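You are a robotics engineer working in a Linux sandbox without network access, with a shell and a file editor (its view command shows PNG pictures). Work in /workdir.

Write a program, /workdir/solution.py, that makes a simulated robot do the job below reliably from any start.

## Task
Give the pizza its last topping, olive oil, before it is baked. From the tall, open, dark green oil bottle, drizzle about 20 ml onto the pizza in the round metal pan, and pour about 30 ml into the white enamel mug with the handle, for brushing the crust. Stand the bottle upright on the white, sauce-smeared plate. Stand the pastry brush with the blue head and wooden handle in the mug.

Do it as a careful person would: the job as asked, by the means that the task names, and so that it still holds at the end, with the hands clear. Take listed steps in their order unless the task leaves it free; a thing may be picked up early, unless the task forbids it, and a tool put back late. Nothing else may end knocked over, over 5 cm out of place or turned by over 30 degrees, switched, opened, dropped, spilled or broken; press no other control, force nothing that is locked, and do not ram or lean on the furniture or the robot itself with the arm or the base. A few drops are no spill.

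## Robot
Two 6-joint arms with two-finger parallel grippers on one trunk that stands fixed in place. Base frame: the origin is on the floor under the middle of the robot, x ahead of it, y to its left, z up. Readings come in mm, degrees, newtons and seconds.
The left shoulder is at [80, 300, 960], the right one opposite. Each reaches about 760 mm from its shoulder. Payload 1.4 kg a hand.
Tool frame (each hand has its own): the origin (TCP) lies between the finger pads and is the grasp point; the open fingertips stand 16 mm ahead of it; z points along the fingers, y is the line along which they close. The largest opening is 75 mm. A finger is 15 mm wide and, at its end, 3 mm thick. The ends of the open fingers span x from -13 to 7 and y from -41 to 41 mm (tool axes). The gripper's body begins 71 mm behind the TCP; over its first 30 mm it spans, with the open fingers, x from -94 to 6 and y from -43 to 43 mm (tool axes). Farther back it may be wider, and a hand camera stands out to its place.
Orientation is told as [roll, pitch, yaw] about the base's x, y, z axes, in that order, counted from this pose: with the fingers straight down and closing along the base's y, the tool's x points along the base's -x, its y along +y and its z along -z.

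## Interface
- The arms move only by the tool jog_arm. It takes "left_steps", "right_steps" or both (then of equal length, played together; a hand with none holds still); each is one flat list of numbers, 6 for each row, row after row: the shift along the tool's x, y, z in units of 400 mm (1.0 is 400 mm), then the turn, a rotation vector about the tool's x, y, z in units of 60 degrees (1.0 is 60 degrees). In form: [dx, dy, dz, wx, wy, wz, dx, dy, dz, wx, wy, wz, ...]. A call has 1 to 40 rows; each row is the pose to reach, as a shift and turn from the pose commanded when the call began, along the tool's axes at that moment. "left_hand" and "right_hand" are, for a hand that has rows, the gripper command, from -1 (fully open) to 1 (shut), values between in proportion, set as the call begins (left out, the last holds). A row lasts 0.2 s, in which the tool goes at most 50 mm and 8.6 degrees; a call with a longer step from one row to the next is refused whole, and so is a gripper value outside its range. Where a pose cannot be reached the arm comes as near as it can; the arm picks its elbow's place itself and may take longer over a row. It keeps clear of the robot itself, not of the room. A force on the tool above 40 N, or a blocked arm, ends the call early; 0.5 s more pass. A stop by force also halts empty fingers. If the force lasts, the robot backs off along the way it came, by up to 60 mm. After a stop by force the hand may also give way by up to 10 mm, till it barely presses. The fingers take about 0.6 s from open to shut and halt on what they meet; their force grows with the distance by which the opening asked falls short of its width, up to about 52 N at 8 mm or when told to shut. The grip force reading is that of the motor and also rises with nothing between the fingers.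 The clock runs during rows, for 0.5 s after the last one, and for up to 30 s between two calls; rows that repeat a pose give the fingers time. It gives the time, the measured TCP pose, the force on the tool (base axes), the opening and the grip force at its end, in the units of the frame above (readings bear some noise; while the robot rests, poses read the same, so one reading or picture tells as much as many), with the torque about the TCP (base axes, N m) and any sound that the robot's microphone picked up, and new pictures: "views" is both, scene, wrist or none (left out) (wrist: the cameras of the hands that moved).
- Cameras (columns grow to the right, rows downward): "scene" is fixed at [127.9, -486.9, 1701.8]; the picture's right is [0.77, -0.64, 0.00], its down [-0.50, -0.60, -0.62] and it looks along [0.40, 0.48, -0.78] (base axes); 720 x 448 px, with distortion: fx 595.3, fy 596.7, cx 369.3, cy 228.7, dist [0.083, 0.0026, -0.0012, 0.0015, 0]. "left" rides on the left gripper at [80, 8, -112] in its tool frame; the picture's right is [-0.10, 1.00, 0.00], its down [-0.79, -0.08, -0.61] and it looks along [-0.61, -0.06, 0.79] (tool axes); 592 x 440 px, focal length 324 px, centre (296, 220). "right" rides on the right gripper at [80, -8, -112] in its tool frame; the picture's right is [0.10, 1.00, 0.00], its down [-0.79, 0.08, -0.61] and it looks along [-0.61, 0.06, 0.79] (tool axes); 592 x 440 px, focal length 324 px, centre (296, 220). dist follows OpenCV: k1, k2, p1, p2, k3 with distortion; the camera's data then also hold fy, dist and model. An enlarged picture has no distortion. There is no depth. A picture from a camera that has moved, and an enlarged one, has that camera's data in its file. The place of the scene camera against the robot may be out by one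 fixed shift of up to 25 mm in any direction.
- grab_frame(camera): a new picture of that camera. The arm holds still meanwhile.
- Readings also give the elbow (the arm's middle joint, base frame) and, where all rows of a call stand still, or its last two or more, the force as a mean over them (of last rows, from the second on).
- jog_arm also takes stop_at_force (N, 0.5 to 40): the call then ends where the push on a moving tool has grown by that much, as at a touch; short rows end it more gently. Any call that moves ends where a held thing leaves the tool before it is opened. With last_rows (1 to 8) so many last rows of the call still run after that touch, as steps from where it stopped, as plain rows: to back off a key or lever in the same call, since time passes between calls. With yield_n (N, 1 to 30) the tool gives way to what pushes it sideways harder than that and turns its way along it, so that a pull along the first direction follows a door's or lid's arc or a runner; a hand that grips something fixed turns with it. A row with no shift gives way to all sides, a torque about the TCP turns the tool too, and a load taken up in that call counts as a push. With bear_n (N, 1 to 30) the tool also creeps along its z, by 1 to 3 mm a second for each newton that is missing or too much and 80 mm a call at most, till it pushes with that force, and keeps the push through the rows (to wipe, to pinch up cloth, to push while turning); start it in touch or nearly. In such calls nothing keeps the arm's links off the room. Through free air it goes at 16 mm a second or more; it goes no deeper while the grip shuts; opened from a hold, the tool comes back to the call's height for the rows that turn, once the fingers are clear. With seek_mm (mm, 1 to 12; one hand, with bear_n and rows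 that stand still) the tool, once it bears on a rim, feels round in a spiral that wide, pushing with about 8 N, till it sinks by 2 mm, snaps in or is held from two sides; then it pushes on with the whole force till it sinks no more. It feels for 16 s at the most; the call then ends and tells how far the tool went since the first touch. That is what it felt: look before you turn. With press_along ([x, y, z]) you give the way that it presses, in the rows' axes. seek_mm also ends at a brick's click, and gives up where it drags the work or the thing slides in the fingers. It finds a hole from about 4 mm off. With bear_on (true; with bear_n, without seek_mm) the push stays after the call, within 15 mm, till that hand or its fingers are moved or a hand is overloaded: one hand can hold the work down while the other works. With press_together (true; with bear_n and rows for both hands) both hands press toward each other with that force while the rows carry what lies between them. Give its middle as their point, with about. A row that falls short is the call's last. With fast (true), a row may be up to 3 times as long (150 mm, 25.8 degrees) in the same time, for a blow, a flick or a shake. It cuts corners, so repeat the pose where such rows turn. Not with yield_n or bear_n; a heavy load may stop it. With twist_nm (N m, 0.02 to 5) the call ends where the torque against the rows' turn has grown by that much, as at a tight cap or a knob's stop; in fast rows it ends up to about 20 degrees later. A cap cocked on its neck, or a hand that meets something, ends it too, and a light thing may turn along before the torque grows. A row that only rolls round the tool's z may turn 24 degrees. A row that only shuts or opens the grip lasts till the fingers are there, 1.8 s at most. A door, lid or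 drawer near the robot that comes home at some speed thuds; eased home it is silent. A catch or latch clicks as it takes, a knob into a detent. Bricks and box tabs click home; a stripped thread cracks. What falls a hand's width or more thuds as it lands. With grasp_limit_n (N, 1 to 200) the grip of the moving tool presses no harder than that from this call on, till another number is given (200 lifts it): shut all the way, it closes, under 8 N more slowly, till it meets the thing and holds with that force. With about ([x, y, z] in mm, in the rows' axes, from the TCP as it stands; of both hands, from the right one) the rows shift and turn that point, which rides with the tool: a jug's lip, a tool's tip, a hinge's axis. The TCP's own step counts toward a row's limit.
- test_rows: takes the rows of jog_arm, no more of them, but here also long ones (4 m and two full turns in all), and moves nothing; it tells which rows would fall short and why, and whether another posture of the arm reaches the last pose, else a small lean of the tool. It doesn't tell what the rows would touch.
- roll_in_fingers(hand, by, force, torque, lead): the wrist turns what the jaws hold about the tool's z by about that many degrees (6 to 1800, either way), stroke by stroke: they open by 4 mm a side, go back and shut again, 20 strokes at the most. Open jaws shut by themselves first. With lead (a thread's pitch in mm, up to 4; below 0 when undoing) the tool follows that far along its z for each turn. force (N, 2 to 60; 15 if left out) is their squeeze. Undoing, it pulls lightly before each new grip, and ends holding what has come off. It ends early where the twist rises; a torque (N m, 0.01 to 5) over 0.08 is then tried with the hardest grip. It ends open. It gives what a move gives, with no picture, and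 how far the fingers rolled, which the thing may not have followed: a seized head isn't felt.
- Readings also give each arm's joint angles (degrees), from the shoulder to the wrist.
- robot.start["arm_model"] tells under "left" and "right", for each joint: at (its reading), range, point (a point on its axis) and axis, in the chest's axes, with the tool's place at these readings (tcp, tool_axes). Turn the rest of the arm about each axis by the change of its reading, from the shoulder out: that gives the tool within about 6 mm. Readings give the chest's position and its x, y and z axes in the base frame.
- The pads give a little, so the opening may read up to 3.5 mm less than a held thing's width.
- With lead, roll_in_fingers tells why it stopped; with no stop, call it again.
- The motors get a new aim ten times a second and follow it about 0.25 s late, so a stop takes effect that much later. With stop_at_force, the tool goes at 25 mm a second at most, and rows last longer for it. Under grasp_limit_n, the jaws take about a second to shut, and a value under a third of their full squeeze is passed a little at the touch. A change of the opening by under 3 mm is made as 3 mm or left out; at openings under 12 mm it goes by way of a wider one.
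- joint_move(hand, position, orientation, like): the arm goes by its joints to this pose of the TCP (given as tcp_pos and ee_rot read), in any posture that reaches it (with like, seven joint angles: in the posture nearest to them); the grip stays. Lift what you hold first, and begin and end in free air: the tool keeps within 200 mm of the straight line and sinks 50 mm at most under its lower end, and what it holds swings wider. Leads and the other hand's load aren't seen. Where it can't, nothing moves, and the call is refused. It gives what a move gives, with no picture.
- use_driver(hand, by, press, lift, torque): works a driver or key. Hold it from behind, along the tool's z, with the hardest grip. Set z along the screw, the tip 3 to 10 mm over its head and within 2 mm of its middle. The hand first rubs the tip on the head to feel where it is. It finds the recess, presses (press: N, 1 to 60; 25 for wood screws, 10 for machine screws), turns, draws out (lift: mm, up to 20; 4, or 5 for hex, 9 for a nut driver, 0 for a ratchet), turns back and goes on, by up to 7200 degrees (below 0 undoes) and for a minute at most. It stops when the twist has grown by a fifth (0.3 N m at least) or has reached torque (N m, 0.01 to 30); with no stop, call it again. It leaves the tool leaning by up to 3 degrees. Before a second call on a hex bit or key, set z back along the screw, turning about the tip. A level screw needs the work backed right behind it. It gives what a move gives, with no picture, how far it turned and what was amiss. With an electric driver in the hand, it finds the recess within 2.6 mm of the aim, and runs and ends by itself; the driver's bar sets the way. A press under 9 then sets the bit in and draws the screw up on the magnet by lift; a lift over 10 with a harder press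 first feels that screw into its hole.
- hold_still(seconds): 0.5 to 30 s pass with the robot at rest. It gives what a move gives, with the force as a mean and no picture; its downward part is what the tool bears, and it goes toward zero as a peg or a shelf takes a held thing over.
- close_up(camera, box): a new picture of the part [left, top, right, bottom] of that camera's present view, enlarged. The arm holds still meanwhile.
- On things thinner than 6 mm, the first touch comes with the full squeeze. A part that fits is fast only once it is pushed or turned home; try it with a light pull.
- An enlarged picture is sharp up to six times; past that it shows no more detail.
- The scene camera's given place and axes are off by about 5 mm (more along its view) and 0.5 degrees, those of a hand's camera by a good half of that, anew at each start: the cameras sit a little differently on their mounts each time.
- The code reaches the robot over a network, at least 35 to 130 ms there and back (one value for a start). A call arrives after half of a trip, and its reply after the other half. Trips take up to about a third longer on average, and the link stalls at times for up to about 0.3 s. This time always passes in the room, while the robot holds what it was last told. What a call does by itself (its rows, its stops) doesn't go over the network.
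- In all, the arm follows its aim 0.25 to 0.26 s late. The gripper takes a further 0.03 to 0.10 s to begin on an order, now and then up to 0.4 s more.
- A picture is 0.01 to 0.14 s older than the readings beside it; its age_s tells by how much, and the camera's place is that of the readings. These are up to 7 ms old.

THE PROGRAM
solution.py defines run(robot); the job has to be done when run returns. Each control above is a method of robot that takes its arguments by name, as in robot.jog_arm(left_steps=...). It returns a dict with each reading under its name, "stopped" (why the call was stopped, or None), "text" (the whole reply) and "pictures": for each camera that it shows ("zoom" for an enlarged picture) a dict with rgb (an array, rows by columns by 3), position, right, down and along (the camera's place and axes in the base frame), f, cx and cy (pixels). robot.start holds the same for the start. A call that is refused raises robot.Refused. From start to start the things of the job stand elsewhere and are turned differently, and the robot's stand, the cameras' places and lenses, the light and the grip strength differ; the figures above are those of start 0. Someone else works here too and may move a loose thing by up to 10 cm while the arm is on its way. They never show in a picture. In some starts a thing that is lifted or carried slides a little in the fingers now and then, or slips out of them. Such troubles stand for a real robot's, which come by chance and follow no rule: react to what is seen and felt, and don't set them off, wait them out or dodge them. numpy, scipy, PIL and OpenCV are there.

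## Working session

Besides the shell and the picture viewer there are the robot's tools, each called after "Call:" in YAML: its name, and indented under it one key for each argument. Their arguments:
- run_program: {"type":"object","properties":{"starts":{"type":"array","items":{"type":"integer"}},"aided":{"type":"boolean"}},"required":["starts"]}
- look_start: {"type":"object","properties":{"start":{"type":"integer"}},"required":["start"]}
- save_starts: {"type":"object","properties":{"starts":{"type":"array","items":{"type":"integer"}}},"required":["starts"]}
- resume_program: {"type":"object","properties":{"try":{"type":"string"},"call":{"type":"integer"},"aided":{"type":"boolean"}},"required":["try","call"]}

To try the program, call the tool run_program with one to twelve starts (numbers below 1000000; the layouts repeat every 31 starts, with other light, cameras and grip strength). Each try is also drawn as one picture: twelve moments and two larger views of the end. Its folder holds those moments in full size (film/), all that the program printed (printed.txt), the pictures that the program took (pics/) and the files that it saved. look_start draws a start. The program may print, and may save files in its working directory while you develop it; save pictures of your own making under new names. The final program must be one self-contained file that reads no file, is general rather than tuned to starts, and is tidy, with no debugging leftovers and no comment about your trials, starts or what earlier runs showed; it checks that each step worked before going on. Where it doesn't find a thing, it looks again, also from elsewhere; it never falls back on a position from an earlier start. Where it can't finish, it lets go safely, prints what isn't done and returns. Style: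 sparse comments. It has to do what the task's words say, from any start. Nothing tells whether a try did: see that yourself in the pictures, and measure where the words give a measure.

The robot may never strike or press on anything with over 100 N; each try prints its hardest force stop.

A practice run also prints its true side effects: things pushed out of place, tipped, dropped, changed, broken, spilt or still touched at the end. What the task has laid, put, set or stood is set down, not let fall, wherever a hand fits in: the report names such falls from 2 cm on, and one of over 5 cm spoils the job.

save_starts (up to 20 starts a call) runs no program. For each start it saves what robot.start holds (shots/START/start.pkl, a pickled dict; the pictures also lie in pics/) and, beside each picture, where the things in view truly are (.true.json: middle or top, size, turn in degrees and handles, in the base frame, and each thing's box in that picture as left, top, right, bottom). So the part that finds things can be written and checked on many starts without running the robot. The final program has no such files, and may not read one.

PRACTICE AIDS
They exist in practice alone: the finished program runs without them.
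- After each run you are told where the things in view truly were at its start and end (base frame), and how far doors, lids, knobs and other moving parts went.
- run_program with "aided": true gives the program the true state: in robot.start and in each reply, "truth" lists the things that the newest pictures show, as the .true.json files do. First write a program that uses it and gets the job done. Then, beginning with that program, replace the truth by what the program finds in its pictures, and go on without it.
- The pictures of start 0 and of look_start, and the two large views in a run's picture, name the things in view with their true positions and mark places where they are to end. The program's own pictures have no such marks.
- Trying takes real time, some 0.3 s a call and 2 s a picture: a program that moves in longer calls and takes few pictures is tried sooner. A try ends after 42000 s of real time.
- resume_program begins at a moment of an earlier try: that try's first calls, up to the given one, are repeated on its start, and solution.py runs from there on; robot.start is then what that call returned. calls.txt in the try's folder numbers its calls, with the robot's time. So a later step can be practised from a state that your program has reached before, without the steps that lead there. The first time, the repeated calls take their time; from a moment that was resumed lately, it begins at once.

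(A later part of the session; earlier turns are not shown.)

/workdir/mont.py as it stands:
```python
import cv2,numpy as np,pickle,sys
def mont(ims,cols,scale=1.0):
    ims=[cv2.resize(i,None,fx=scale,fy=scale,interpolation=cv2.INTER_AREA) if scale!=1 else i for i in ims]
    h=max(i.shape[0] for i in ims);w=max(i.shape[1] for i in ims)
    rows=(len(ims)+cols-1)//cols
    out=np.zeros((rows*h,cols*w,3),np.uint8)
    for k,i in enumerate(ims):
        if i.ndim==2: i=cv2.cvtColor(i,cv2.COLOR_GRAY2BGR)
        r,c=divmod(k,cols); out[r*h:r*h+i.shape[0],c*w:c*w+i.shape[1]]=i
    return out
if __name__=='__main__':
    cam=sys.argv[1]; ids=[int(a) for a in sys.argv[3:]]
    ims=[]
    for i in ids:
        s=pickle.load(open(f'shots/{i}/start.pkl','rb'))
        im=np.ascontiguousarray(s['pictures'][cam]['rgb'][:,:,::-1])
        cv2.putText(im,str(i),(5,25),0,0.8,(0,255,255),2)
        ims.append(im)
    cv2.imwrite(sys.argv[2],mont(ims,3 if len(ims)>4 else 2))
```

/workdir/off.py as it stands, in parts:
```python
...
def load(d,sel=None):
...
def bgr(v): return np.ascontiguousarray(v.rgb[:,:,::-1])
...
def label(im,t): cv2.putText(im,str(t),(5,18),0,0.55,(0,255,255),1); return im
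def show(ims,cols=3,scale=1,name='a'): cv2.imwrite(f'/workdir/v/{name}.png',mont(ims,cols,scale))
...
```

```bash
cd /workdir/src; cat job.py dbg.py x8.py x9.py; cat ../mk.sh ../off.py ../ed.py ../lg.sh
```

```text
DOSES = {"pan": 20.0, "mug": 30.0}
LINES = (-45.0, 50.0, 0.0, 25.0, -20.0)
OIL_WEIGHT = 0.009


def extra_tilt(amount):
    """Degrees past the onset at which one stroke gives this many millilitres."""
    return 1.6 + (max(amount, 0.8) / 3.1) ** (1 / 2.3)


class Job(Carrier):
    def __init__(self, robot):
        super().__init__(robot)
        # The bottle's pose in the tool as last seen, its label's print, and the headings and heights from which to gauge.
        self.seen, self.print, self.angles = None, None, [(108.0, 150.0), (122.0, 185.0), (96.0, 165.0), (130.0, 135.0)]
        # Millilitres in the bottle at first and at the last gauging; the stroke that is not gauged yet; the tilt's error.
        self.full, self.volume, self.unbooked, self.bias = None, None, None, 0.0
        self.strokes, self.tips = {name: [] for name in DOSES}, {}

    def later_worth(self, arm, grip):
        """How well both pours and the landing go with this grip."""
        space = self.low_space(arm, "bottle")
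        with holding(arm, inv(grip), *LOADS["bottle"]):
            value = worth(choose(plate_options(space, self.at["plate"][:3, 3], inv(grip)))) + 0.15
            for name in DOSES:
                if value > -0.5:
                    value = min(value, worth(choose(tipping_options(space, name, self.at[name][:3, 3], inv(grip), 84.0))) + 0.45)
        return value

    def take_bottle(self):
        for attempt in range(7):
            grips = [(arm, side_grip(pitch)) for arm in self.arms for pitch in (12.0, 16.0, 20.0, 23.0)]
            grips = [(arm, grip, value) for arm, grip in grips for value in [self.later_worth(arm, grip)] if value > -0.5]
            if not grips:
                raise Failure("no arm reaches the pizza, the mug and the plate with the bottle")

            def best_grasp(B):
                found = [(choose(grasp_options(self.low_space(arm, "bottle"), B, grip)), arm, value) for arm, grip, value in grips]
                return max(((min(worth(way), value) + 0.1 * (worth(way) + value), arm, way) for way, arm, value in found),
                           key=lambda option: option[0])

            value, arm, way = best_grasp(self.at["bottle"])
            moves = itertools.product(range(-60, 121, 30), range(-120, 121, 30), (0.0, -22.0, 22.0, -45.0, 45.0))
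            if worth(way) < 0.15 and attempt < 4 and self.shift(
                    "bottle", moves, list(neck_grips()), (20.0, 34.0), lambda B: best_grasp(B)[0] - max(0.0, value)):
                continue
            if way is None:
                break
            if self.pick(arm, "bottle", way[1][0], (55.0, 67.0), way[1][1]):
                self.print = None
                return self.lift(100.0)
        raise Failure("could not take the bottle")

    def gauge(self):
        """Show the bottle to the other camera: notes how it sits in the hand, and gives the oil in it."""
        arm, eye, s = self.holder, self.other(self.holder), SIDE[self.holder.hand]
        B = standing([480.0, 0.0, self.table + 110.0, 65.0 * s])
        for turn, height in self.angles * 2:
            q, target = arm.solve(B @ inv(self.inside))[0], apply(B, height * UP)
            if self.meet(arm, [q], target, (25.0, 3.0), (275.0, 25.0), ([turn * s], 6.0)):
                arm.follow([q], rest=3)
                views = [self.picture(eye, target, zoom, True) for zoom in (1.0, 2.0)[bool(self.print):]]
                if self.print:
                    found, score = fit_held(self.print.score, views, arm.tool() @ self.seen, self.frame, 45, False)
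                else:
                    found, score = fit_held(bottle_score, views, arm.tool() @ self.inside, self.frame, 30, True)
                if score > (0.45 if self.print else 0.2):
                    self.refit(inv(arm.tool()) @ found)
                    level = oil_level(views[-1], found @ self.frame, np.arange(70.0, 215.0, 0.2))
                    volume = level and volume_under(UP, level)
                    if volume and (self.volume is None or -9.0 < self.volume - volume < 70.0):
                        self.print = self.print or Print(views[-1], found @ self.frame)
                        return volume
            self.angles.append(self.angles.pop(0))
        raise Failure("cannot see the oil's level")

    def refit(self, seen):
        """Follow a slide of the bottle between the fingers."""
        middle, turn = GRIP_HEIGHT * UP, rotvec(self.inside[:3, :3].T @ seen[:3, :3])[1]
        self.seen, slide = seen, (apply(inv(self.inside) @ seen, middle) - middle) * [1, 0, 1]
        if np.linalg.norm(slide) > 2.0 or abs(turn) > 0.6:
            self.inside = self.inside @ pose(ry(turn), middle + slide) @ shifted(-middle)
            self.holder.hold(self.inside, BOTTLE_BALLS, self.holder.weight, LOADS["bottle"][2])

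    def has_slid(self):
        grip = inv(self.inside)
        return np.linalg.norm((grip - self.steps[-1])[:3, 3]) > 24.0 or angle(grip, self.steps[-1]) > 7.0

    def measure(self):
        """Gauge the bottle, and book what the last stroke took from it."""
        volume = self.gauge()
        if self.unbooked:
            (name, extra), amount = self.unbooked, self.volume - volume
            self.strokes[name].append(amount)
            self.bias += 0.6 * (extra - extra_tilt(amount) - self.bias)
            self.holder.weight -= OIL_WEIGHT * amount
        self.full, self.volume, self.unbooked = self.full or volume, volume, None

    def stroke(self, name, extra):
        """Tip the bottle this far past the onset for a second, unless the vessel has moved by then."""
        arm, volume = self.holder, self.full - sum(map(sum, self.strokes.values()))
        line = LINES[len(self.strokes[name]) % len(LINES)] * (name == "pan")

        def plan():
            best = choose(tipping_options(self.low_space(arm), name, self.at[name][:3, 3], self.inside,
                                          onset_tilt(volume, 90.0), line, self.tips.get(name)))
            return best and (best[0], ([best[1].at(*stage) @ inv(self.inside) for stage in best[1].stages()], best[1]))

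        planned, (_, tip) = self.hover(name, plan)
        self.tips[name] = tip
        by, tilt = self.at[name] @ inv(planned), onset_tilt(volume, tip.spin) + extra
        joints = lambda tilt, across: arm.solve(by @ tip.at(tilt, across) @ inv(self.inside))[0]
        tilt_of = lambda T: math.degrees(math.acos(min(1.0, T[2] @ self.inside[:, 2])))
        first, last, roll = joints(tilt, -1.0), joints(tilt, 1.0), np.eye(6)[5]
        roll /= tilt_of(arm.pose_at(first + roll)) - tilt_of(arm.pose_at(first))
        tilts, across = np.linspace(0.0, tilt - 20.0, 14), -1.0
        try:
            arm.follow([joints(t, across) for t in tilts] + [first - 9.0 * roll], speed=0.6, ease=5, rest=2)
            if self.still_there(name, [self.other(arm)], planned):
                late = tilt_of(arm.pose_at(arm.aim)) - tilt_of(arm.tool())
                time = np.arange(0.2, 3.7, 0.2)
                turns = np.interp(time, [0.0, 0.8, 1.4, 2.4, 3.2], [-9.0, late - 2.5, late, late, -9.0])
                self.unbooked, across = (name, extra), 1.0
                arm.play(first + np.outer(turns, roll) + np.outer(time / time[-1], last - first), rest=6)
        finally:
            back = tilts[tilts <= tilt_of(arm.tool())][::-1]
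            arm.follow([joints(t, across * t / tilts[-1] if across > 0.0 else across) for t in back], speed=0.6)

    def dose(self, name):
        """Pour in strokes, gauging the bottle after each, till the amount is there."""
        for _ in range(16):
            if self.holder is None:
                self.take_bottle()
            if self.unbooked or not self.print:
                self.measure()
            wanted = DOSES[name] - sum(self.strokes[name])
            if wanted < 2.5:
                return print(f"{name}: {sum(self.strokes[name]):.1f} ml of oil")
            if self.has_slid():
                self.put_back()
            else:
                share = 1.0 if wanted < 9.5 else 0.52 if self.strokes["pan"] else 0.37
                self.stroke(name, extra_tilt(share * wanted) + self.bias)
        raise Failure("the oil does not run")

    def put_bottle(self):
        if self.holder is None:
            self.take_bottle()
        arm, eye = self.holder, self.other(self.holder)
        for _ in range(4):
            planned, (down, out) = self.hover(
                "plate", lambda: choose(plate_options(self.low_space(arm), self.at["plate"][:3, 3], self.inside)))
            arm.glide(down[1], speed=0.4)
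            if self.still_there("plate", [eye], planned):
                break
            arm.glide(down[0], speed=0.4)
        else:
            raise Failure("the plate does not stay in its place")
        self.set_down(steps_at(self.at["plate"] @ inv(planned), out))
        self.travel(arm, REST)
        self.locate("bottle")
        if np.linalg.norm((self.at["bottle"] - self.at["plate"])[:2, 3]) > 50.0:
            raise Failure("the bottle is not on the plate")

    def take_brush(self):
        for attempt in range(7):
            options = []
            for arm in self.arms:
                spaces = self.low_space(arm, None, BRUSH_GAP), self.low_space(arm)
                for cost, steps in brush_grips((-58.0, -25.0), (0.0, -15.0, 15.0, -30.0, -42.0), (0.0, -10.0, 10.0)):
                    into = functools.cache(functools.partial(
                        lambda *what: worth(choose(mug_options(*what))), spaces[1], self.at["mug"][:3, 3], inv(steps[-1])))
                    options.append((cost, spaces[0], into, (arm, steps)))

            def best_grasp(K):
                def rate(space, into, steps, enough):
                    value = ease(space, steps_at(K, steps), enough)
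                    return min(value, into()) if value > 0.0 else value
                return choose((cost, functools.partial(rate, space, into, way[1]), way) for cost, space, into, way in options)

            way = best_grasp(self.at["brush"])
            moves = itertools.product(range(-180, 61, 30), range(-90, 91, 30), range(-90, 91, 30))
            grips = list(brush_grips((15.0, -15.0), range(-60, 61, 10), range(-16, 17, 8)))
            if worth(way) < 0.05 and attempt < 5 and self.shift(
                    "brush", moves, grips, (8.0, 24.0), lambda K: worth(best_grasp(K)) - max(0.0, worth(way))):
                continue
            if way is None:
                break
            arm, steps = way[1]
            if self.pick(arm, "brush", steps, (8.0, 24.0)):
                return self.withdraw(arm, steps_at(self.home, steps))
        raise Failure("could not take the brush")

    def put_brush(self):
        self.take_brush()
        arm, eye = self.holder, self.other(self.holder)

        def plan():
            with holding(arm, self.inside, NOTHING, 0.0):
                return choose(mug_options(self.low_space(arm), self.at["mug"][:3, 3], self.inside))

        for _ in range(4):
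            planned, (poses, _) = self.hover("mug", plan)
            arm.settle()
            expected = arm.tool() @ self.inside
            found = fit_held_brush(self.picture(eye, self.sight("mug"), of_load=True), self.table, expected, inv(self.inside))
            if found is None:
                raise Failure("cannot see the brush in the hand")
            if np.linalg.norm(apply(found, BRUSH_TIP) - apply(expected, BRUSH_TIP)) < 12.0:
                break
            self.inside = inv(arm.tool()) @ found
            arm.hold(self.inside, *LOADS["brush"])
        poses = steps_at(self.at["mug"] @ inv(planned), poses)
        arm.glide(poses[1], speed=0.4)
        arm.settle()
        arm.glide(poses[2], speed=0.3)
        arm.settle(2.5, 2)
        self.at["brush"], self.missing, self.holder = standing([*self.at["mug"][:2, 3], self.home[2, 3], 0.0]), "brush", None
        arm.unload()
        arm.open(50.0, rows=6)
        arm.glide(poses[3], speed=0.4)
        arm.open(75.0)
        self.travel(arm, REST)
        for n in range(4):
            target = self.sight("mug") + 30.0 * UP
            if n == 0 or self.watch(eye, target, (35.0, 10.0), (400.0, 50.0), ([n * 120.0], 40.0)):
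                if brush_in_mug(self.picture(eye, target), self.at["mug"][:3, 3]):
                    self.missing = None
                    return
        raise Failure("the brush is not in the mug")


def run(robot):
    job = Job(robot)
    todo = [("find the things", job.survey), ("drizzle oil onto the pizza", lambda: job.dose("pan")),
            ("pour oil into the mug", lambda: job.dose("mug")), ("stand the bottle on the plate", job.put_bottle),
            ("stand the brush in the mug", job.put_brush)]
    for attempt in range(10):
        try:
            if attempt:
                job.recover()
            while todo and attempt < 7:
                todo[0][1]()
                del todo[0]
            if job.table is not None:
                job.rest()
            break
        except (Failure, robot.Refused) as trouble:
            print("Trouble:", trouble)
    print("Not done: " + "; ".join(step for step, _ in todo) if todo else "Done.")


import pickle, time as _time
np.set_printoptions(precision=1, suppress=True, linewidth=170)
REC = {'views': [], 'notes': []}
LOGF = open('log.txt', 'w')
def log(*a):
    print(*a, file=LOGF); LOGF.flush()
def note(tag, **k):
    REC['notes'].append((tag, len(REC['views']), k))
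_look = Arm.look
def _traced(self, *a, **k):
    import sys
    v = _look(self, *a, **k)
    v.n = len(REC['views']); f = sys._getframe(1); names = []
    while f and len(names) < 4:
        names.append(f.f_code.co_name); f = f.f_back
    REC['views'].append(dict(v=v, by=names, clock=self.clock, truth=REC.get('truth')))
    return v
Arm.look = _traced
class Spy:
    def __init__(s, robot): s.r = robot; s.start = robot.start; s.Refused = robot.Refused; s.n = 0; REC['truth0'] = REC['truth'] = robot.start.get('truth'); REC['calls'] = []
    def __getattr__(s, n):
        f = getattr(s.r, n)
        def g(**k):
            r = f(**k); s.n += 1
            if r.get('truth'): REC['truth'] = r['truth']
            REC['calls'].append((n, k, {a: b for a, b in r.items() if a != 'pictures'}))
            return r
        return g
def dump(arms):
    out = dict(REC); out.pop('arm', 0); out['views'] = []
    for e in REC['views']:
        v = e['v']
        out['views'].append(dict(hand=v.arm.hand, q=v.q, told=v.told, T=v.T, f=v.f, centre=v.centre, by=e['by'], clock=e['clock'], truth=e['truth'], sig=v.rgb[::97, ::89].copy()))
    out['error'] = {a.hand: a.error for a in arms}; out['mount'] = {a.hand: a.mount for a in arms}
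    pickle.dump(out, open('rec.pkl', 'wb'))


def traced(cls, name, show=lambda a, r: r):
    f = getattr(cls, name) if isinstance(cls, type) else globals()[name]
    def g(*a, **k):
        t = _time.process_time()
        try:
            r = f(*a, **k)
        except Failure as e:
            log(name, 'RAISED', e); raise
        log(name, show(a, r), 'n%d' % len(REC['views']), 'c%d' % len(REC['calls']), 'cpu%.1f' % (_time.process_time() - t)); return r
    if isinstance(cls, type): setattr(cls, name, g)
    else: globals()[name] = g
pz = lambda T: None if T is None else np.r_[T[:3, 3], heading_of(T[:, 0])]
J = lambda: REC['arm']
def true(name):
    return [(t['centre'], t['yaw'], t['tilt']) for t in REC.get('truth') or () if name in t['name']]
traced(None, 'fit_bottle', lambda a, r: (pz(r[0]), round(r[1], 2)))
traced(None, 'find_brush', lambda a, r: (pz(r[0]), round(r[1], 2)))
traced(None, 'fit_held', lambda a, r: (note('gauge', B=a[2], labels=a[3], C=r[0]) or '', apply(inv(a[2]) @ r[0], GRIP_HEIGHT * UP) - GRIP_HEIGHT * UP, rotvec((inv(a[2]) @ r[0])[:3, :3]), round(r[1], 2)))
traced(None, 'fit_held_brush', lambda a, r: (note('brush', K=a[2], grip=a[3], F=r) or '', r is not None and (apply(r, BRUSH_TIP) - apply(a[2], BRUSH_TIP), rotvec((inv(a[2]) @ r)[:3, :3]), '%.2f %.2f' % (brush_score(a[0], a[1], a[2], 0), brush_score(a[0], a[1], r, 0))), pz(a[2]), true('brush')))
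traced(None, 'brush_in_mug', lambda a, r: (r, '%.2f' % max(brush_score(a[0], a[1][2], mug_way(a[1], h, l)[-1], a[1][2] + 85) for h in range(0, 360, 5) for l in (30, 34, 38, 42))))
traced(None, 'oil_level')
traced(Bench, 'recognise', lambda a, r: (a[1], pz(r)))
traced(Bench, 'survey', lambda a, r: (a[0].table, {n: pz(T) for n, T in a[0].at.items()}))
traced(Bench, 'watch', lambda a, r: (a[1].hand, r, a[1].aim))
traced(Carrier, 'pick', lambda a, r: (a[1].hand, a[2], r, a[1].gap))
traced(Carrier, 'shift', lambda a, r: (a[1], r))
traced(Carrier, 'set_down', lambda a, r: (a[0].load, pz(a[0].at[a[0].load]), true(a[0].load)))
traced(Carrier, 'put_back'); traced(Carrier, 'recover')
traced(Arm, 'settle', lambda a, r: (a[0].hand, a[0].clock, a[0].tool()[:3, 3], a[0].miss()))
traced(Arm, 'glide', lambda a, r: (a[0].hand, a[0].clock, a[0].tool()[:3, 3], a[0].miss()))
traced(Arm, 'open', lambda a, r: (a[0].hand, a[0].clock, a[0].gap, a[0].miss()))
traced(Arm, 'weigh', lambda a, r: a[0].weight)
traced(Job, 'measure', lambda a, r: ('V %.1f' % a[0].volume, {n: np.array(s) for n, s in a[0].strokes.items()}, 'bias %.2f' % a[0].bias, inv(a[0].inside)[:3, 3], a[0].holder.clock))
_play = Arm.play
def _spied(self, rows, ease=2, rest=0):
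    if rest != 6:
        return _play(self, rows, ease, rest)
    import sys
    v = sys._getframe(1).f_locals; job = v['self']; tip = v['tip']
    row = dict(name=v['name'], extra=v['extra'], late=v['late'], tilt=v['tilt'], volume=v['volume'], spin=tip.spin, spot=tip.spot, heading=tip.heading, off=self.aim - self.joints(), miss=self.miss(), q=self.aim,
               inside=job.inside, seen=job.seen, grip=job.steps[-1], roll=v['roll'][5], lip=apply(self.tool() @ job.inside, TALL * UP), foot=job.at[v['name']][:3, 3], truth=true('bottle'), bias=job.bias, hand=self.hand)
    if EXPERIMENT:
        first, last, roll, late = v['first'], v['last'], v['roll'], v['late']; row['pre'] = []; at = -9.0
        for to, n in ((late - 3.4, 5), (late - 2.3, 2)):
            _play(self, first + np.outer(np.linspace(at, to, n + 1)[1:], roll), 2, 1); at = to
            w = self.look(); e = job.other(self).look(apply(self.tool() @ job.inside, 255 * UP), 2.5)
            row['pre'].append(dict(own=w.n, eye=e.n, to=to, tool=self.tool(), tilt=v['tilt_of'](self.tool())))
        time = np.arange(0.2, 2.9, 0.2); turns = np.interp(time, [0.0, 0.6, 1.6, 2.4], [at, late, late, -9.0])
        _play(self, first + np.outer(turns, roll) + np.outer(time / time[-1], last - first), 2, 6)
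    else:
        _play(self, rows, ease, rest)
    row['after'] = v['tilt_of'](self.pose_at(self.aim)) - v['tilt_of'](self.tool()); row['off_after'] = self.aim - self.joints()
    note('stroke', **row); log('STROKE', row['name'], 'extra %.2f late %.2f after %.2f skew %.0f' % (row['extra'], row['late'], row['after'], 90 - abs(tip.spin)), tip.spot - row['foot'], row['miss'], self.clock)
Arm.play = _spied
_init = Job.__init__
def _caught(self, robot):
    REC['arm'] = self; _init(self, robot)
Job.__init__ = _caught
_run = run
def run(robot):
    robot = Spy(robot)
    try:
        _run(robot)
    finally:
        dump(J().arms)

EXPERIMENT = True
#!/bin/bash
cd /workdir/src; cat "$@" > ../solution.py; python -c "import ast;ast.parse(open('/workdir/solution.py').read())"; wc -l ../solution.py
"""Offline access to recorded tries."""
import sys,glob,pickle,json,os,types,time
import numpy as np,cv2
from mont import mont
np.set_printoptions(precision=1,suppress=True,linewidth=170)
def build(*names):
    m=types.ModuleType('sol'); src=''.join(open(f'/workdir/src/{n}.py').read() for n in names if os.path.exists(f'/workdir/src/{n}.py'))
    open('/tmp/sol_off.py','w').write(src); exec(compile(src,'/tmp/sol_off.py','exec'),m.__dict__); return m
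S=build('kin','arm','calib','plan','find','moves','oil','bench','carry','job')
def truth(i):
    th={}
    for c in ('left','right','scene'):
        for t in json.load(open(f'/workdir/shots/{i%31}/pics/000_{c}.true.json'))['things']: th[t['name']]=t
    return th
class FakeRobot:
    def __init__(s,i=0): s.start=pickle.load(open(f'/workdir/shots/{i}/start.pkl','rb'))
    class Refused(Exception): pass
def arms_of(rec=None,i=0):
    r=FakeRobot(i); A=[S.Arm(r,h) for h in S.SIDE]
    if rec:
        for a in A: a.error=rec['error'][a.hand].copy(); a.mount=rec['mount'][a.hand]
    return A
def load(d,sel=None):
    if not os.path.isdir(d): d=sorted(glob.glob(f'/workdir/runs/*_start{d}'))[-1]
    rec=pickle.load(open(d+'/rec.pkl','rb')); A=arms_of(rec)
    fs=[f for f in sorted(glob.glob(d+'/pics/*.png')) if not os.path.basename(f).startswith('000_') and 'scene' not in os.path.basename(f)]
    assert len(fs)>=len(rec['views']),(len(fs),len(rec['views']))
    V=[]
    for k,(e,f) in enumerate(zip(rec['views'],fs)):
        if sel and not sel(k,e): V.append(None); continue
        rgb=np.ascontiguousarray(cv2.imread(f)[:,:,::-1]); assert (rgb[::97,::89]==e['sig']).all(),f
        a=A[e['hand']=='right']; T=e['told']; a.read=e['q']
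        v=S.View(a,dict(rgb=rgb,f=e['f'],cx=e['centre'][0]+.5,cy=e['centre'][1]+.5,right=T[:3,0],down=T[:3,1],along=T[:3,2],position=T[:3,3]))
        v.T=e['T']; v.file=f; v.by=e['by']; v.n=k; v.clock=e['clock']; v.truth=e['truth']; V.append(v)
    rec['dir']=d; rec['start']=int(d.split('start')[-1])
    return rec,A,V
def bgr(v): return np.ascontiguousarray(v.rgb[:,:,::-1])
def dots(im,uv,col=(0,0,255),s=1,r=1):
    for u in np.reshape(uv,(-1,2)):
        if np.isfinite(u).all() and abs(u).max()<5e3: cv2.circle(im,(int(round(((u[0]+.5)*s-.5)*8)),int(round(((u[1]+.5)*s-.5)*8))),int(r*8),col,-1,cv2.LINE_AA,3)
    return im
def label(im,t): cv2.putText(im,str(t),(5,18),0,0.55,(0,255,255),1); return im
def show(ims,cols=3,scale=1,name='a'): cv2.imwrite(f'/workdir/v/{name}.png',mont(ims,cols,scale))
def mugc(t):
    a=np.radians(t['yaw']); return np.array(t['centre'][:2])-16*np.array([np.cos(a),np.sin(a)])
def plot(x,ys,title='',lo=-.3,hi=1,size=(480,170),cols=((0,0,0),(255,0,0),(0,160,0),(0,0,255),(200,0,200))):
    im=np.full((size[1],size[0],3),255,np.uint8); X=lambda x_:(np.asarray(x_)-x[0])/(x[-1]-x[0])*size[0]; Y=lambda y:(hi-np.asarray(y))/(hi-lo)*size[1]
    cv2.line(im,(0,int(Y(0))),(size[0],int(Y(0))),(200,200,200))
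    for y,c in list(zip(ys,cols))[::-1]: cv2.polylines(im,[(np.c_[X(x),Y(y)]*8).astype(np.int32)],False,c,1,cv2.LINE_AA,3)
    cv2.rectangle(im,(0,0),(size[0]-1,size[1]-1),(90,90,90)); cv2.putText(im,title,(5,14),0,.45,(0,0,160),1); return im
def sub(f,*pairs):
    f='/workdir/src/'+f+'.py'; s=open(f).read()
    for a,b in pairs:
        assert s.count(a)==1,(f,a,s.count(a))
        s=s.replace(a,b)
    open(f,'w').write(s)
def cut(f,a,b,new):
    f='/workdir/src/'+f+'.py'; s=open(f).read(); i=s.index(a); j=s.index(b,i) if b else len(s)
    open(f,'w').write(s[:i]+new+s[j:])
#!/bin/bash
# lg.sh run pattern
for d in /workdir/runs/$1_start*; do echo == ${d##*/}; grep -E "$2" $d/log.txt | sed "s/np.float64//g;s/array//g;s/np\.//g;s/[()',]//g;s/  */ /g" | cut -c1-${3:-150}; done
```

```bash
cd /workdir; cat > t53.py <<'E'
from off import *
d=sys.argv[1]; which=sys.argv[2]
rec,A,V=load(d)
ims=[]
for tag,n,k in rec['notes']:
    if tag=='stroke':
        print(k['name'],'extra %.2f late %.2f tilt %.2f vol %.1f'%(k['extra'],k['late'],k['tilt'],k['volume']),[(round(p['tilt'],2)) for p in k['pre']], k['spin'])
        for p in k['pre']:
            v=V[p[which]]; ims.append(label(bgr(v),'%s %.2f'%(k['name'],p['tilt']-(k['tilt']-k['extra']))))
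show(ims[:int(sys.argv[3])],cols=2,scale=1)
E
python t53.py runs/015_start5 own 6; ./lg.sh 015 "STROKE|^measure" 130
```

```text
pan extra 3.06 late 1.73 tilt 88.13 vol 367.7 [85.01, 86.19] -82.0
pan extra 2.45 late 1.13 tilt 87.94 vol 352.3 [84.84, 85.66] -82.0
mug extra 3.20 late 0.46 tilt 88.87 vol 346.3 [85.68, 86.76] -75.0
mug extra 3.13 late 0.59 tilt 89.06 vol 336.9 [85.83, 87.27] -75.0
mug extra 2.79 late 0.54 tilt 88.96 vol 327.4 [85.85, 87.03] -75.0
mug extra 2.58 late 0.53 tilt 88.93 vol 320.7 [85.76, 86.84] -75.0
== 015_start0
measure V 434.1 {pan: [] dtype=float64 mug: [] dtype=float64} bias 0.00 [ 1. -0. 139.2] 139.2 n26 c64 cpu2.8
STROKE pan extra 3.06 late 1.56 after 1.57 skew 0 [ -4.1 -1.1 159. ] [ -2.9 0.3 -21.1] 168.0
measure V 424.8 {pan: [9.3] mug: [] dtype=float64} bias -0.09 [ 3.9 -0. 140.3] 184.9 n33 c81 cpu0.5
STROKE pan extra 2.80 late 1.01 after 1.14 skew 0 [-43.9 -23.9 160. ] [ -2.5 -0.1 -14. ] 211.6
measure V 418.8 {pan: [9.3 6. ] mug: [] dtype=float64} bias -0.12 [ 3.9 -0. 140.3] 228.8 n40 c98 cpu0.6
STROKE pan extra 2.67 late 1.16 after 1.33 skew 0 [ -0.3 0.3 159.9] [ -2.6 0.6 -21.1] 255.1
measure V 414.9 {pan: [9.3 6. 3.9] mug: [] dtype=float64} bias -0.07 [ 3.9 -0. 140.3] 271.9 n47 c115 cpu0.4
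STROKE mug extra 3.55 late 0.79 after 0.19 skew 15 [ -1. 2.7 159.6] [-0.4 -1.9 -2.7] 297.1
measure V 402.2 {pan: [9.3 6. 3.9] mug: [12.7]} bias 0.04 [ 0.6 -0. 138.9] 312.6 n54 c132 cpu0.5
STROKE mug extra 3.22 late 1.13 after 0.22 skew 15 [ -0.1 -0.1 160.1] [-1.1 -1.1 -2.6] 338.0
measure V 392.9 {pan: [9.3 6. 3.9] mug: [12.7 9.2]} bias 0.02 [ 0.1 -0. 142.9] 353.8 n61 c149 cpu0.5
STROKE mug extra 3.14 late 0.74 after 0.42 skew 15 [ -0.3 -0. 159.9] [-0.6 -1.8 -2.2] 379.7
measure V 384.4 {pan: [9.3 6. 3.9] mug: [12.7 9.2 8.5]} bias 0.00 [ 0.1 -0. 142.9] 395.5 n68 c166 cpu0.5
== 015_start2
measure V 427.1 {pan: [] dtype=float64 mug: [] dtype=float64} bias 0.00 [ 6.1 0. 140.9] 133.7 n26 c59 cpu3.1
STROKE pan extra 3.06 late 0.63 after 0.62 skew 0 [-18.2 -15. 160.9] [ -2.1 0.1 -11.7] 161.1
measure V 410.4 {pan: [16.7] mug: [] dtype=float64} bias -0.37 [ 6.1 0. 140.9] 176.8 n33 c76 cpu0.5
STROKE pan extra 2.26 late 0.47 after 0.64 skew 0 [-42.2 -28.2 159.9] [ -3.1 1.4 -13.2] 201.3
measure V 403.0 {pan: [16.7 7.4] mug: [] dtype=float64} bias -0.63 [ 6.1 0. 140.9] 216.8 n40 c93 cpu0.5
STROKE mug extra 2.99 late 0.17 after -0.29 skew 8 [ 0.5 1. 161.4] [-2.2 -0.2 -7.4] 242.7
measure V 393.8 {pan: [16.7 7.4] mug: [9.2]} bias -0.38 [ 3.1 0. 141.8] 260.4 n47 c110 cpu0.6
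STROKE mug extra 2.94 late -0.10 after -0.47 skew 8 [ 0.1 -0.1 160. ] [-2.8 0.4 -8.2] 286.2
measure V 382.4 {pan: [16.7 7.4] mug: [ 9.2 11.4]} bias -0.40 [ 3.1 0. 141.8] 303.7 n54 c127 cpu0.6
STROKE mug extra 2.82 late -0.04 after -0.94 skew 8 [ -0.2 -0.3 159.9] [-2.7 -0.3 -8.2] 329.6
measure V 369.2 {pan: [16.7 7.4] mug: [ 9.2 11.4 13.2]} bias -0.56 [ 3.1 0. 141.8] 347.2 n61 c144 cpu0.5
== 015_start20
measure V 363.2 {pan: [] dtype=float64 mug: [] dtype=float64} bias 0.00 [ 0.2 0. 144.9] 187.3 n30 c89 cpu2.8
STROKE pan extra 3.06 late 1.01 after 0.90 skew 0 [ 1.1 -1.8 160.3] [ -1.9 -0.4 -22.4] 215.4
measure V 356.5 {pan: [6.6] mug: [] dtype=float64} bias 0.04 [ 3.2 0. 144.8] 232.0 n37 c106 cpu0.5
STROKE pan extra 3.06 late 0.94 after 1.25 skew 0 [-43.3 -25. 160.3] [ -2.8 -0.3 -19.9] 257.9
measure V 348.9 {pan: [6.6 7.6] mug: [] dtype=float64} bias 0.01 [ 3.2 0. 144.8] 274.5 n44 c123 cpu0.5
STROKE pan extra 2.92 late 1.08 after 0.85 skew 0 [ -0.3 -0.3 159.6] [ -1.4 0.2 -21.6] 300.1
measure V 342.3 {pan: [6.6 7.6 6.7] mug: [] dtype=float64} bias -0.04 [ 3.2 0. 144.8] 316.7 n51 c140 cpu0.5
STROKE mug extra 3.58 late -1.17 after -1.61 skew 8 [ 0. 1.9 160.4] [ -4.7 -2.1 -18.5] 340.8
measure V 335.6 {pan: [6.6 7.6 6.7] mug: [6.7]} bias 0.33 [ 2.6 0. 151.9] 358.4 n58 c157 cpu0.6
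STROKE mug extra 3.74 late -1.39 after -1.91 skew 8 [ 0. 0.1 160.1] [ -4.6 -1.6 -18.4] 384.8
measure V 317.1 {pan: [6.6 7.6 6.7] mug: [ 6.7 18.5]} bias 0.11 [ 2.6 0. 151.9] 402.4 n65 c174 cpu0.6
STROKE mug extra 2.92 late -0.80 after -1.43 skew 8 [ -0.2 0.1 159.9] [ -3.5 -1.9 -17.2] 428.5
measure V 303.6 {pan: [6.6 7.6 6.7] mug: [ 6.7 18.5 13.5]} bias -0.30 [ 0.4 0. 159.4] 446.2 n72 c191 cpu0.5
== 015_start24
measure V 384.0 {pan: [] dtype=float64 mug: [] dtype=float64} bias 0.00 [ 2.6 0. 130.9] 135.8 n26 c59 cpu3.5
STROKE pan extra 3.06 late 0.68 after 0.27 skew 0 [ 45.3 -14.3 159.4] [ -2.5 -0.3 -13.9] 164.6
measure V 372.9 {pan: [11.2] mug: [] dtype=float64} bias -0.17 [ 2.6 0. 130.9] 182.9 n33 c76 cpu0.5
STROKE pan extra 3.00 late 0.37 after 0.34 skew 0 [ 40.7 -9.6 159.9] [ -3.1 0.2 -11.5] 207.6
measure V 365.0 {pan: [11.2 7.9] mug: [] dtype=float64} bias -0.13 [ -0.8 0. 131.3] 224.3 n40 c93 cpu0.5
measure V 367.3 {pan: [11.2 7.9] mug: [] dtype=float64} bias -0.13 [ 0.7 0. 133.6] 345.5 n49 c139 cpu3.3
measure V 366.1 {pan: [11.2 7.9] mug: [] dtype=float64} bias -0.13 [ 2.3 0. 126.9] 463.1 n58 c186 cpu2.9
measure V 360.7 {pan: [11.2 7.9] mug: [] dtype=float64} bias -0.13 [ 0.7 0. 129.5] 584.5 n67 c232 cpu3.6
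measure V 367.4 {pan: [11.2 7.9] mug: [] dtype=float64} bias -0.13 [ 1.9 0. 126.7] 709.4 n76 c283 cpu3.4
measure V 366.0 {pan: [11.2 7.9] mug: [] dtype=float64} bias -0.13 [ -2.1 0. 126.5] 831.5 n85 c329 cpu3.0
measure V 368.6 {pan: [11.2 7.9] mug: [] dtype=float64} bias -0.13 [ -1.3 0. 126.4] 957.1 n94 c376 cpu3.7
== 015_start26
measure V 463.6 {pan: [] dtype=float64 mug: [] dtype=float64} bias 0.00 [ -1.3 -0. 141.8] 155.7 n26 c71 cpu3.2
STROKE pan extra 3.06 late 1.53 after 2.04 skew 8 [ 44.6 13.4 159.9] [-2.4 0. -3.5] 196.4
measure V 459.2 {pan: [4.4] mug: [] dtype=float64} bias 0.17 [ 2.1 -0. 155.1] 224.0 n34 c93 cpu1.9
STROKE pan extra 3.29 late 1.03 after 1.17 skew 8 [ 0.2 0.5 160.1] [-2.7 0.7 -0.7] 262.7
measure V 450.7 {pan: [4.4 8.5] mug: [] dtype=float64} bias 0.16 [ -0.8 -0. 164. ] 284.8 n41 c111 cpu1.1
measure V 448.8 {pan: [4.4 8.5] mug: [] dtype=float64} bias 0.16 [ -1.5 -0. 142.6] 391.0 n50 c155 cpu3.1
STROKE pan extra 3.19 late 1.32 after 1.09 skew 8 [ 18.2 7.6 159.9] [-1.2 -0.7 -2.3] 431.3
measure V 442.8 {pan: [4.4 8.5 6. ] mug: [] dtype=float64} bias 0.22 [ 2.9 -0. 169.7] 460.4 n58 c177 cpu1.6
measure V 442.4 {pan: [4.4 8.5 6. ] mug: [] dtype=float64} bias 0.22 [ 0.7 -0. 133.4] 558.6 n69 c216 cpu4.4
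STROKE mug extra 3.84 late 0.81 after 0.12 skew 15 [ 0.6 -1.1 160.2] [-1.3 1.7 1.6] 589.3
measure V 421.4 {pan: [4.4 8.5 6. ] mug: [21.]} bias 0.05 [ -1.7 -0. 133.8] 607.0 n76 c233 cpu0.6
STROKE mug extra 3.24 late 0.59 after 0.47 skew 15 [ 0.4 0.2 159.8] [-0.9 0.6 1.4] 635.9
measure V 409.3 {pan: [4.4 8.5 6. ] mug: [21. 12.]} bias -0.08 [ -2.3 -0. 135.3] 653.6 n83 c250 cpu0.6
== 015_start5
measure V 367.7 {pan: [] dtype=float64 mug: [] dtype=float64} bias 0.00 [ 0. 0. 135.] 144.9 n26 c68 cpu2.9
STROKE pan extra 3.06 late 1.73 after 0.98 skew 8 [ -7.5 -1.5 138.4] [ -3.8 -1.4 -23.3] 173.2
measure V 352.3 {pan: [15.5] mug: [] dtype=float64} bias -0.33 [ 3.9 0. 138.7] 190.0 n33 c85 cpu0.6
STROKE pan extra 2.45 late 1.13 after 0.73 skew 8 [-54.3 -24.8 139.3] [ -1.6 -1.7 -13. ] 238.9
measure V 346.3 {pan: [15.5 6. ] mug: [] dtype=float64} bias -0.42 [ 3.9 0. 138.7] 255.7 n42 c109 cpu0.5
STROKE mug extra 3.20 late 0.46 after -0.09 skew 15 [ -0.3 0.4 160.2] [-1.2 -1.4 -6.3] 277.9
measure V 336.9 {pan: [15.5 6. ] mug: [9.4]} bias -0.18 [ 0.3 0. 137.4] 291.7 n49 c126 cpu0.6
STROKE mug extra 3.13 late 0.59 after 0.23 skew 15 [ -0.1 0.5 159.9] [-1.3 -1.9 -8. ] 313.9
measure V 327.4 {pan: [15.5 6. ] mug: [9.4 9.5]} bias -0.13 [ 0.3 0. 137.4] 327.7 n56 c143 cpu0.5
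STROKE mug extra 2.79 late 0.54 after -0.11 skew 15 [ 0.1 -0.1 159.9] [-0.4 -1.4 -8.1] 349.8
measure V 320.7 {pan: [15.5 6. ] mug: [9.4 9.5 6.8]} bias -0.18 [ 0.3 0. 137.4] 363.7 n63 c160 cpu0.5
STROKE mug extra 2.58 late 0.53 after 0.09 skew 15 [ -0. -0. 160.1] [-1.7 -0.6 -6.7] 385.8
measure V 317.7 {pan: [15.5 6. ] mug: [9.4 9.5 6.8 3. ]} bias -0.08 [ 0.3 0. 137.4] 399.7 n70 c177 cpu0.4
```

View /workdir/v/a.png

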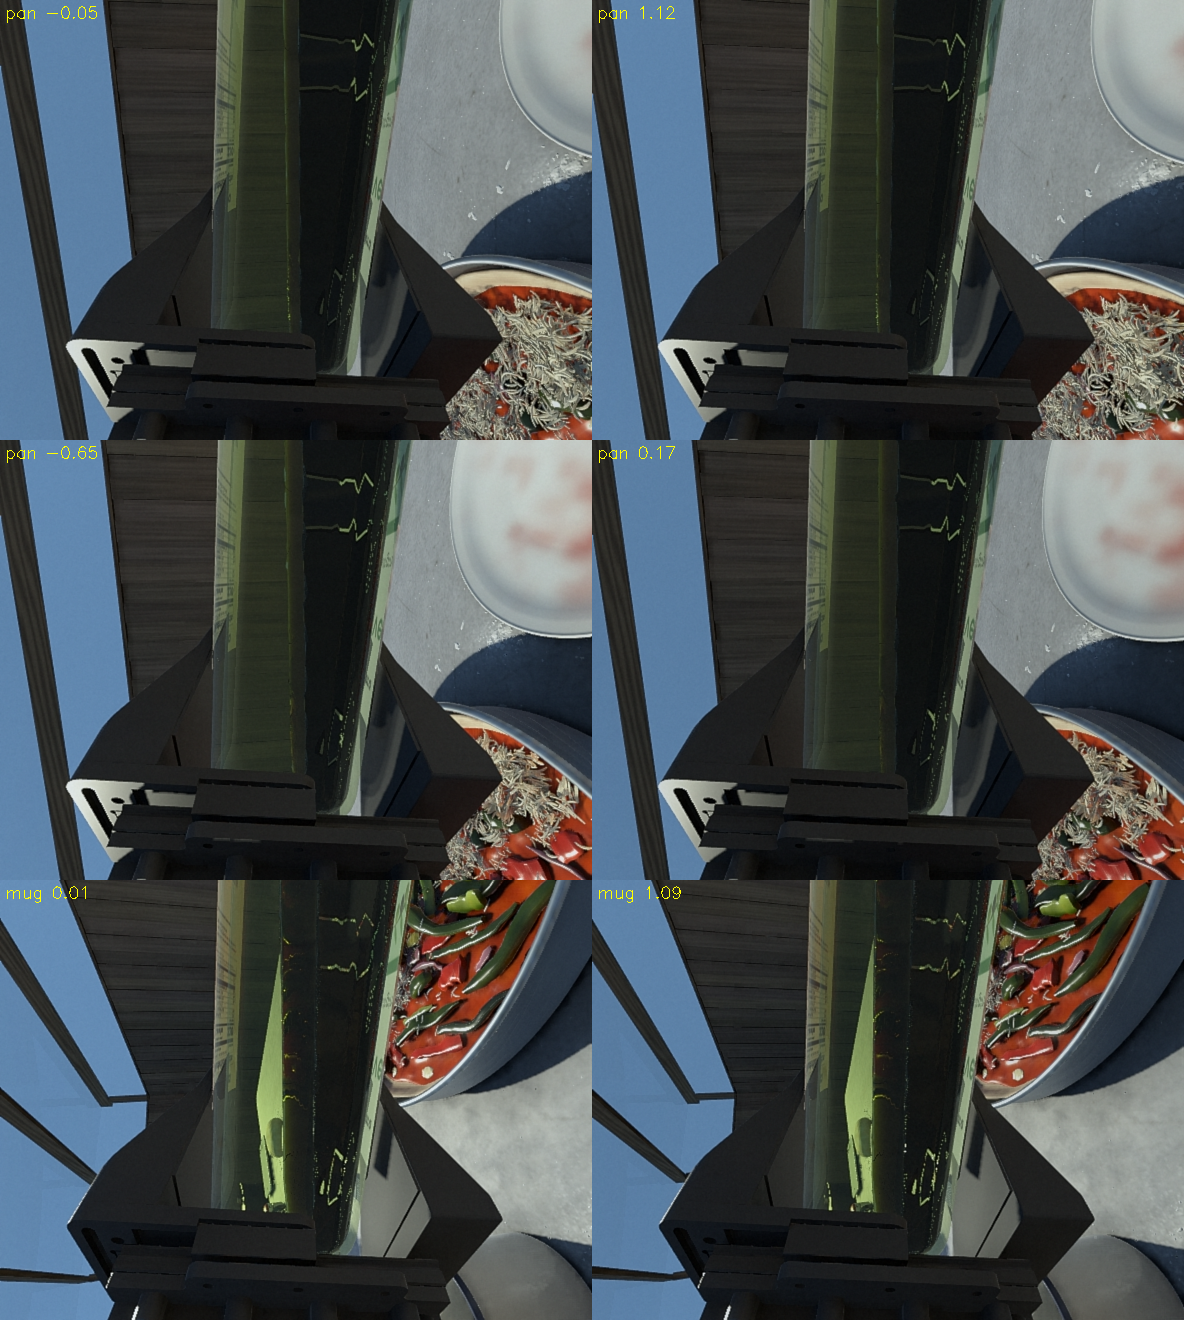

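```bash
cd /workdir; cat > t54.py <<'E'
from off import *
ims=[]
for s in sys.argv[1].split(','):
  s,sel=s.split(':'); sel=[int(c) for c in sel]
  rec,A,V=load('runs/015_start'+s)
  for i,(tag,n,k) in enumerate([x for x in rec['notes'] if x[0]=='stroke']):
    if i in sel:
        for p in k['pre']:
            v=V[p['eye']]; ims.append(label(bgr(v),'s%s %s %.2f'%(s,k['name'],p['tilt']-(k['tilt']-k['extra']))))
show(ims,cols=4,scale=.62)
E
python t54.py 5:02,0:03,2:02
```

```text
(no output)
```

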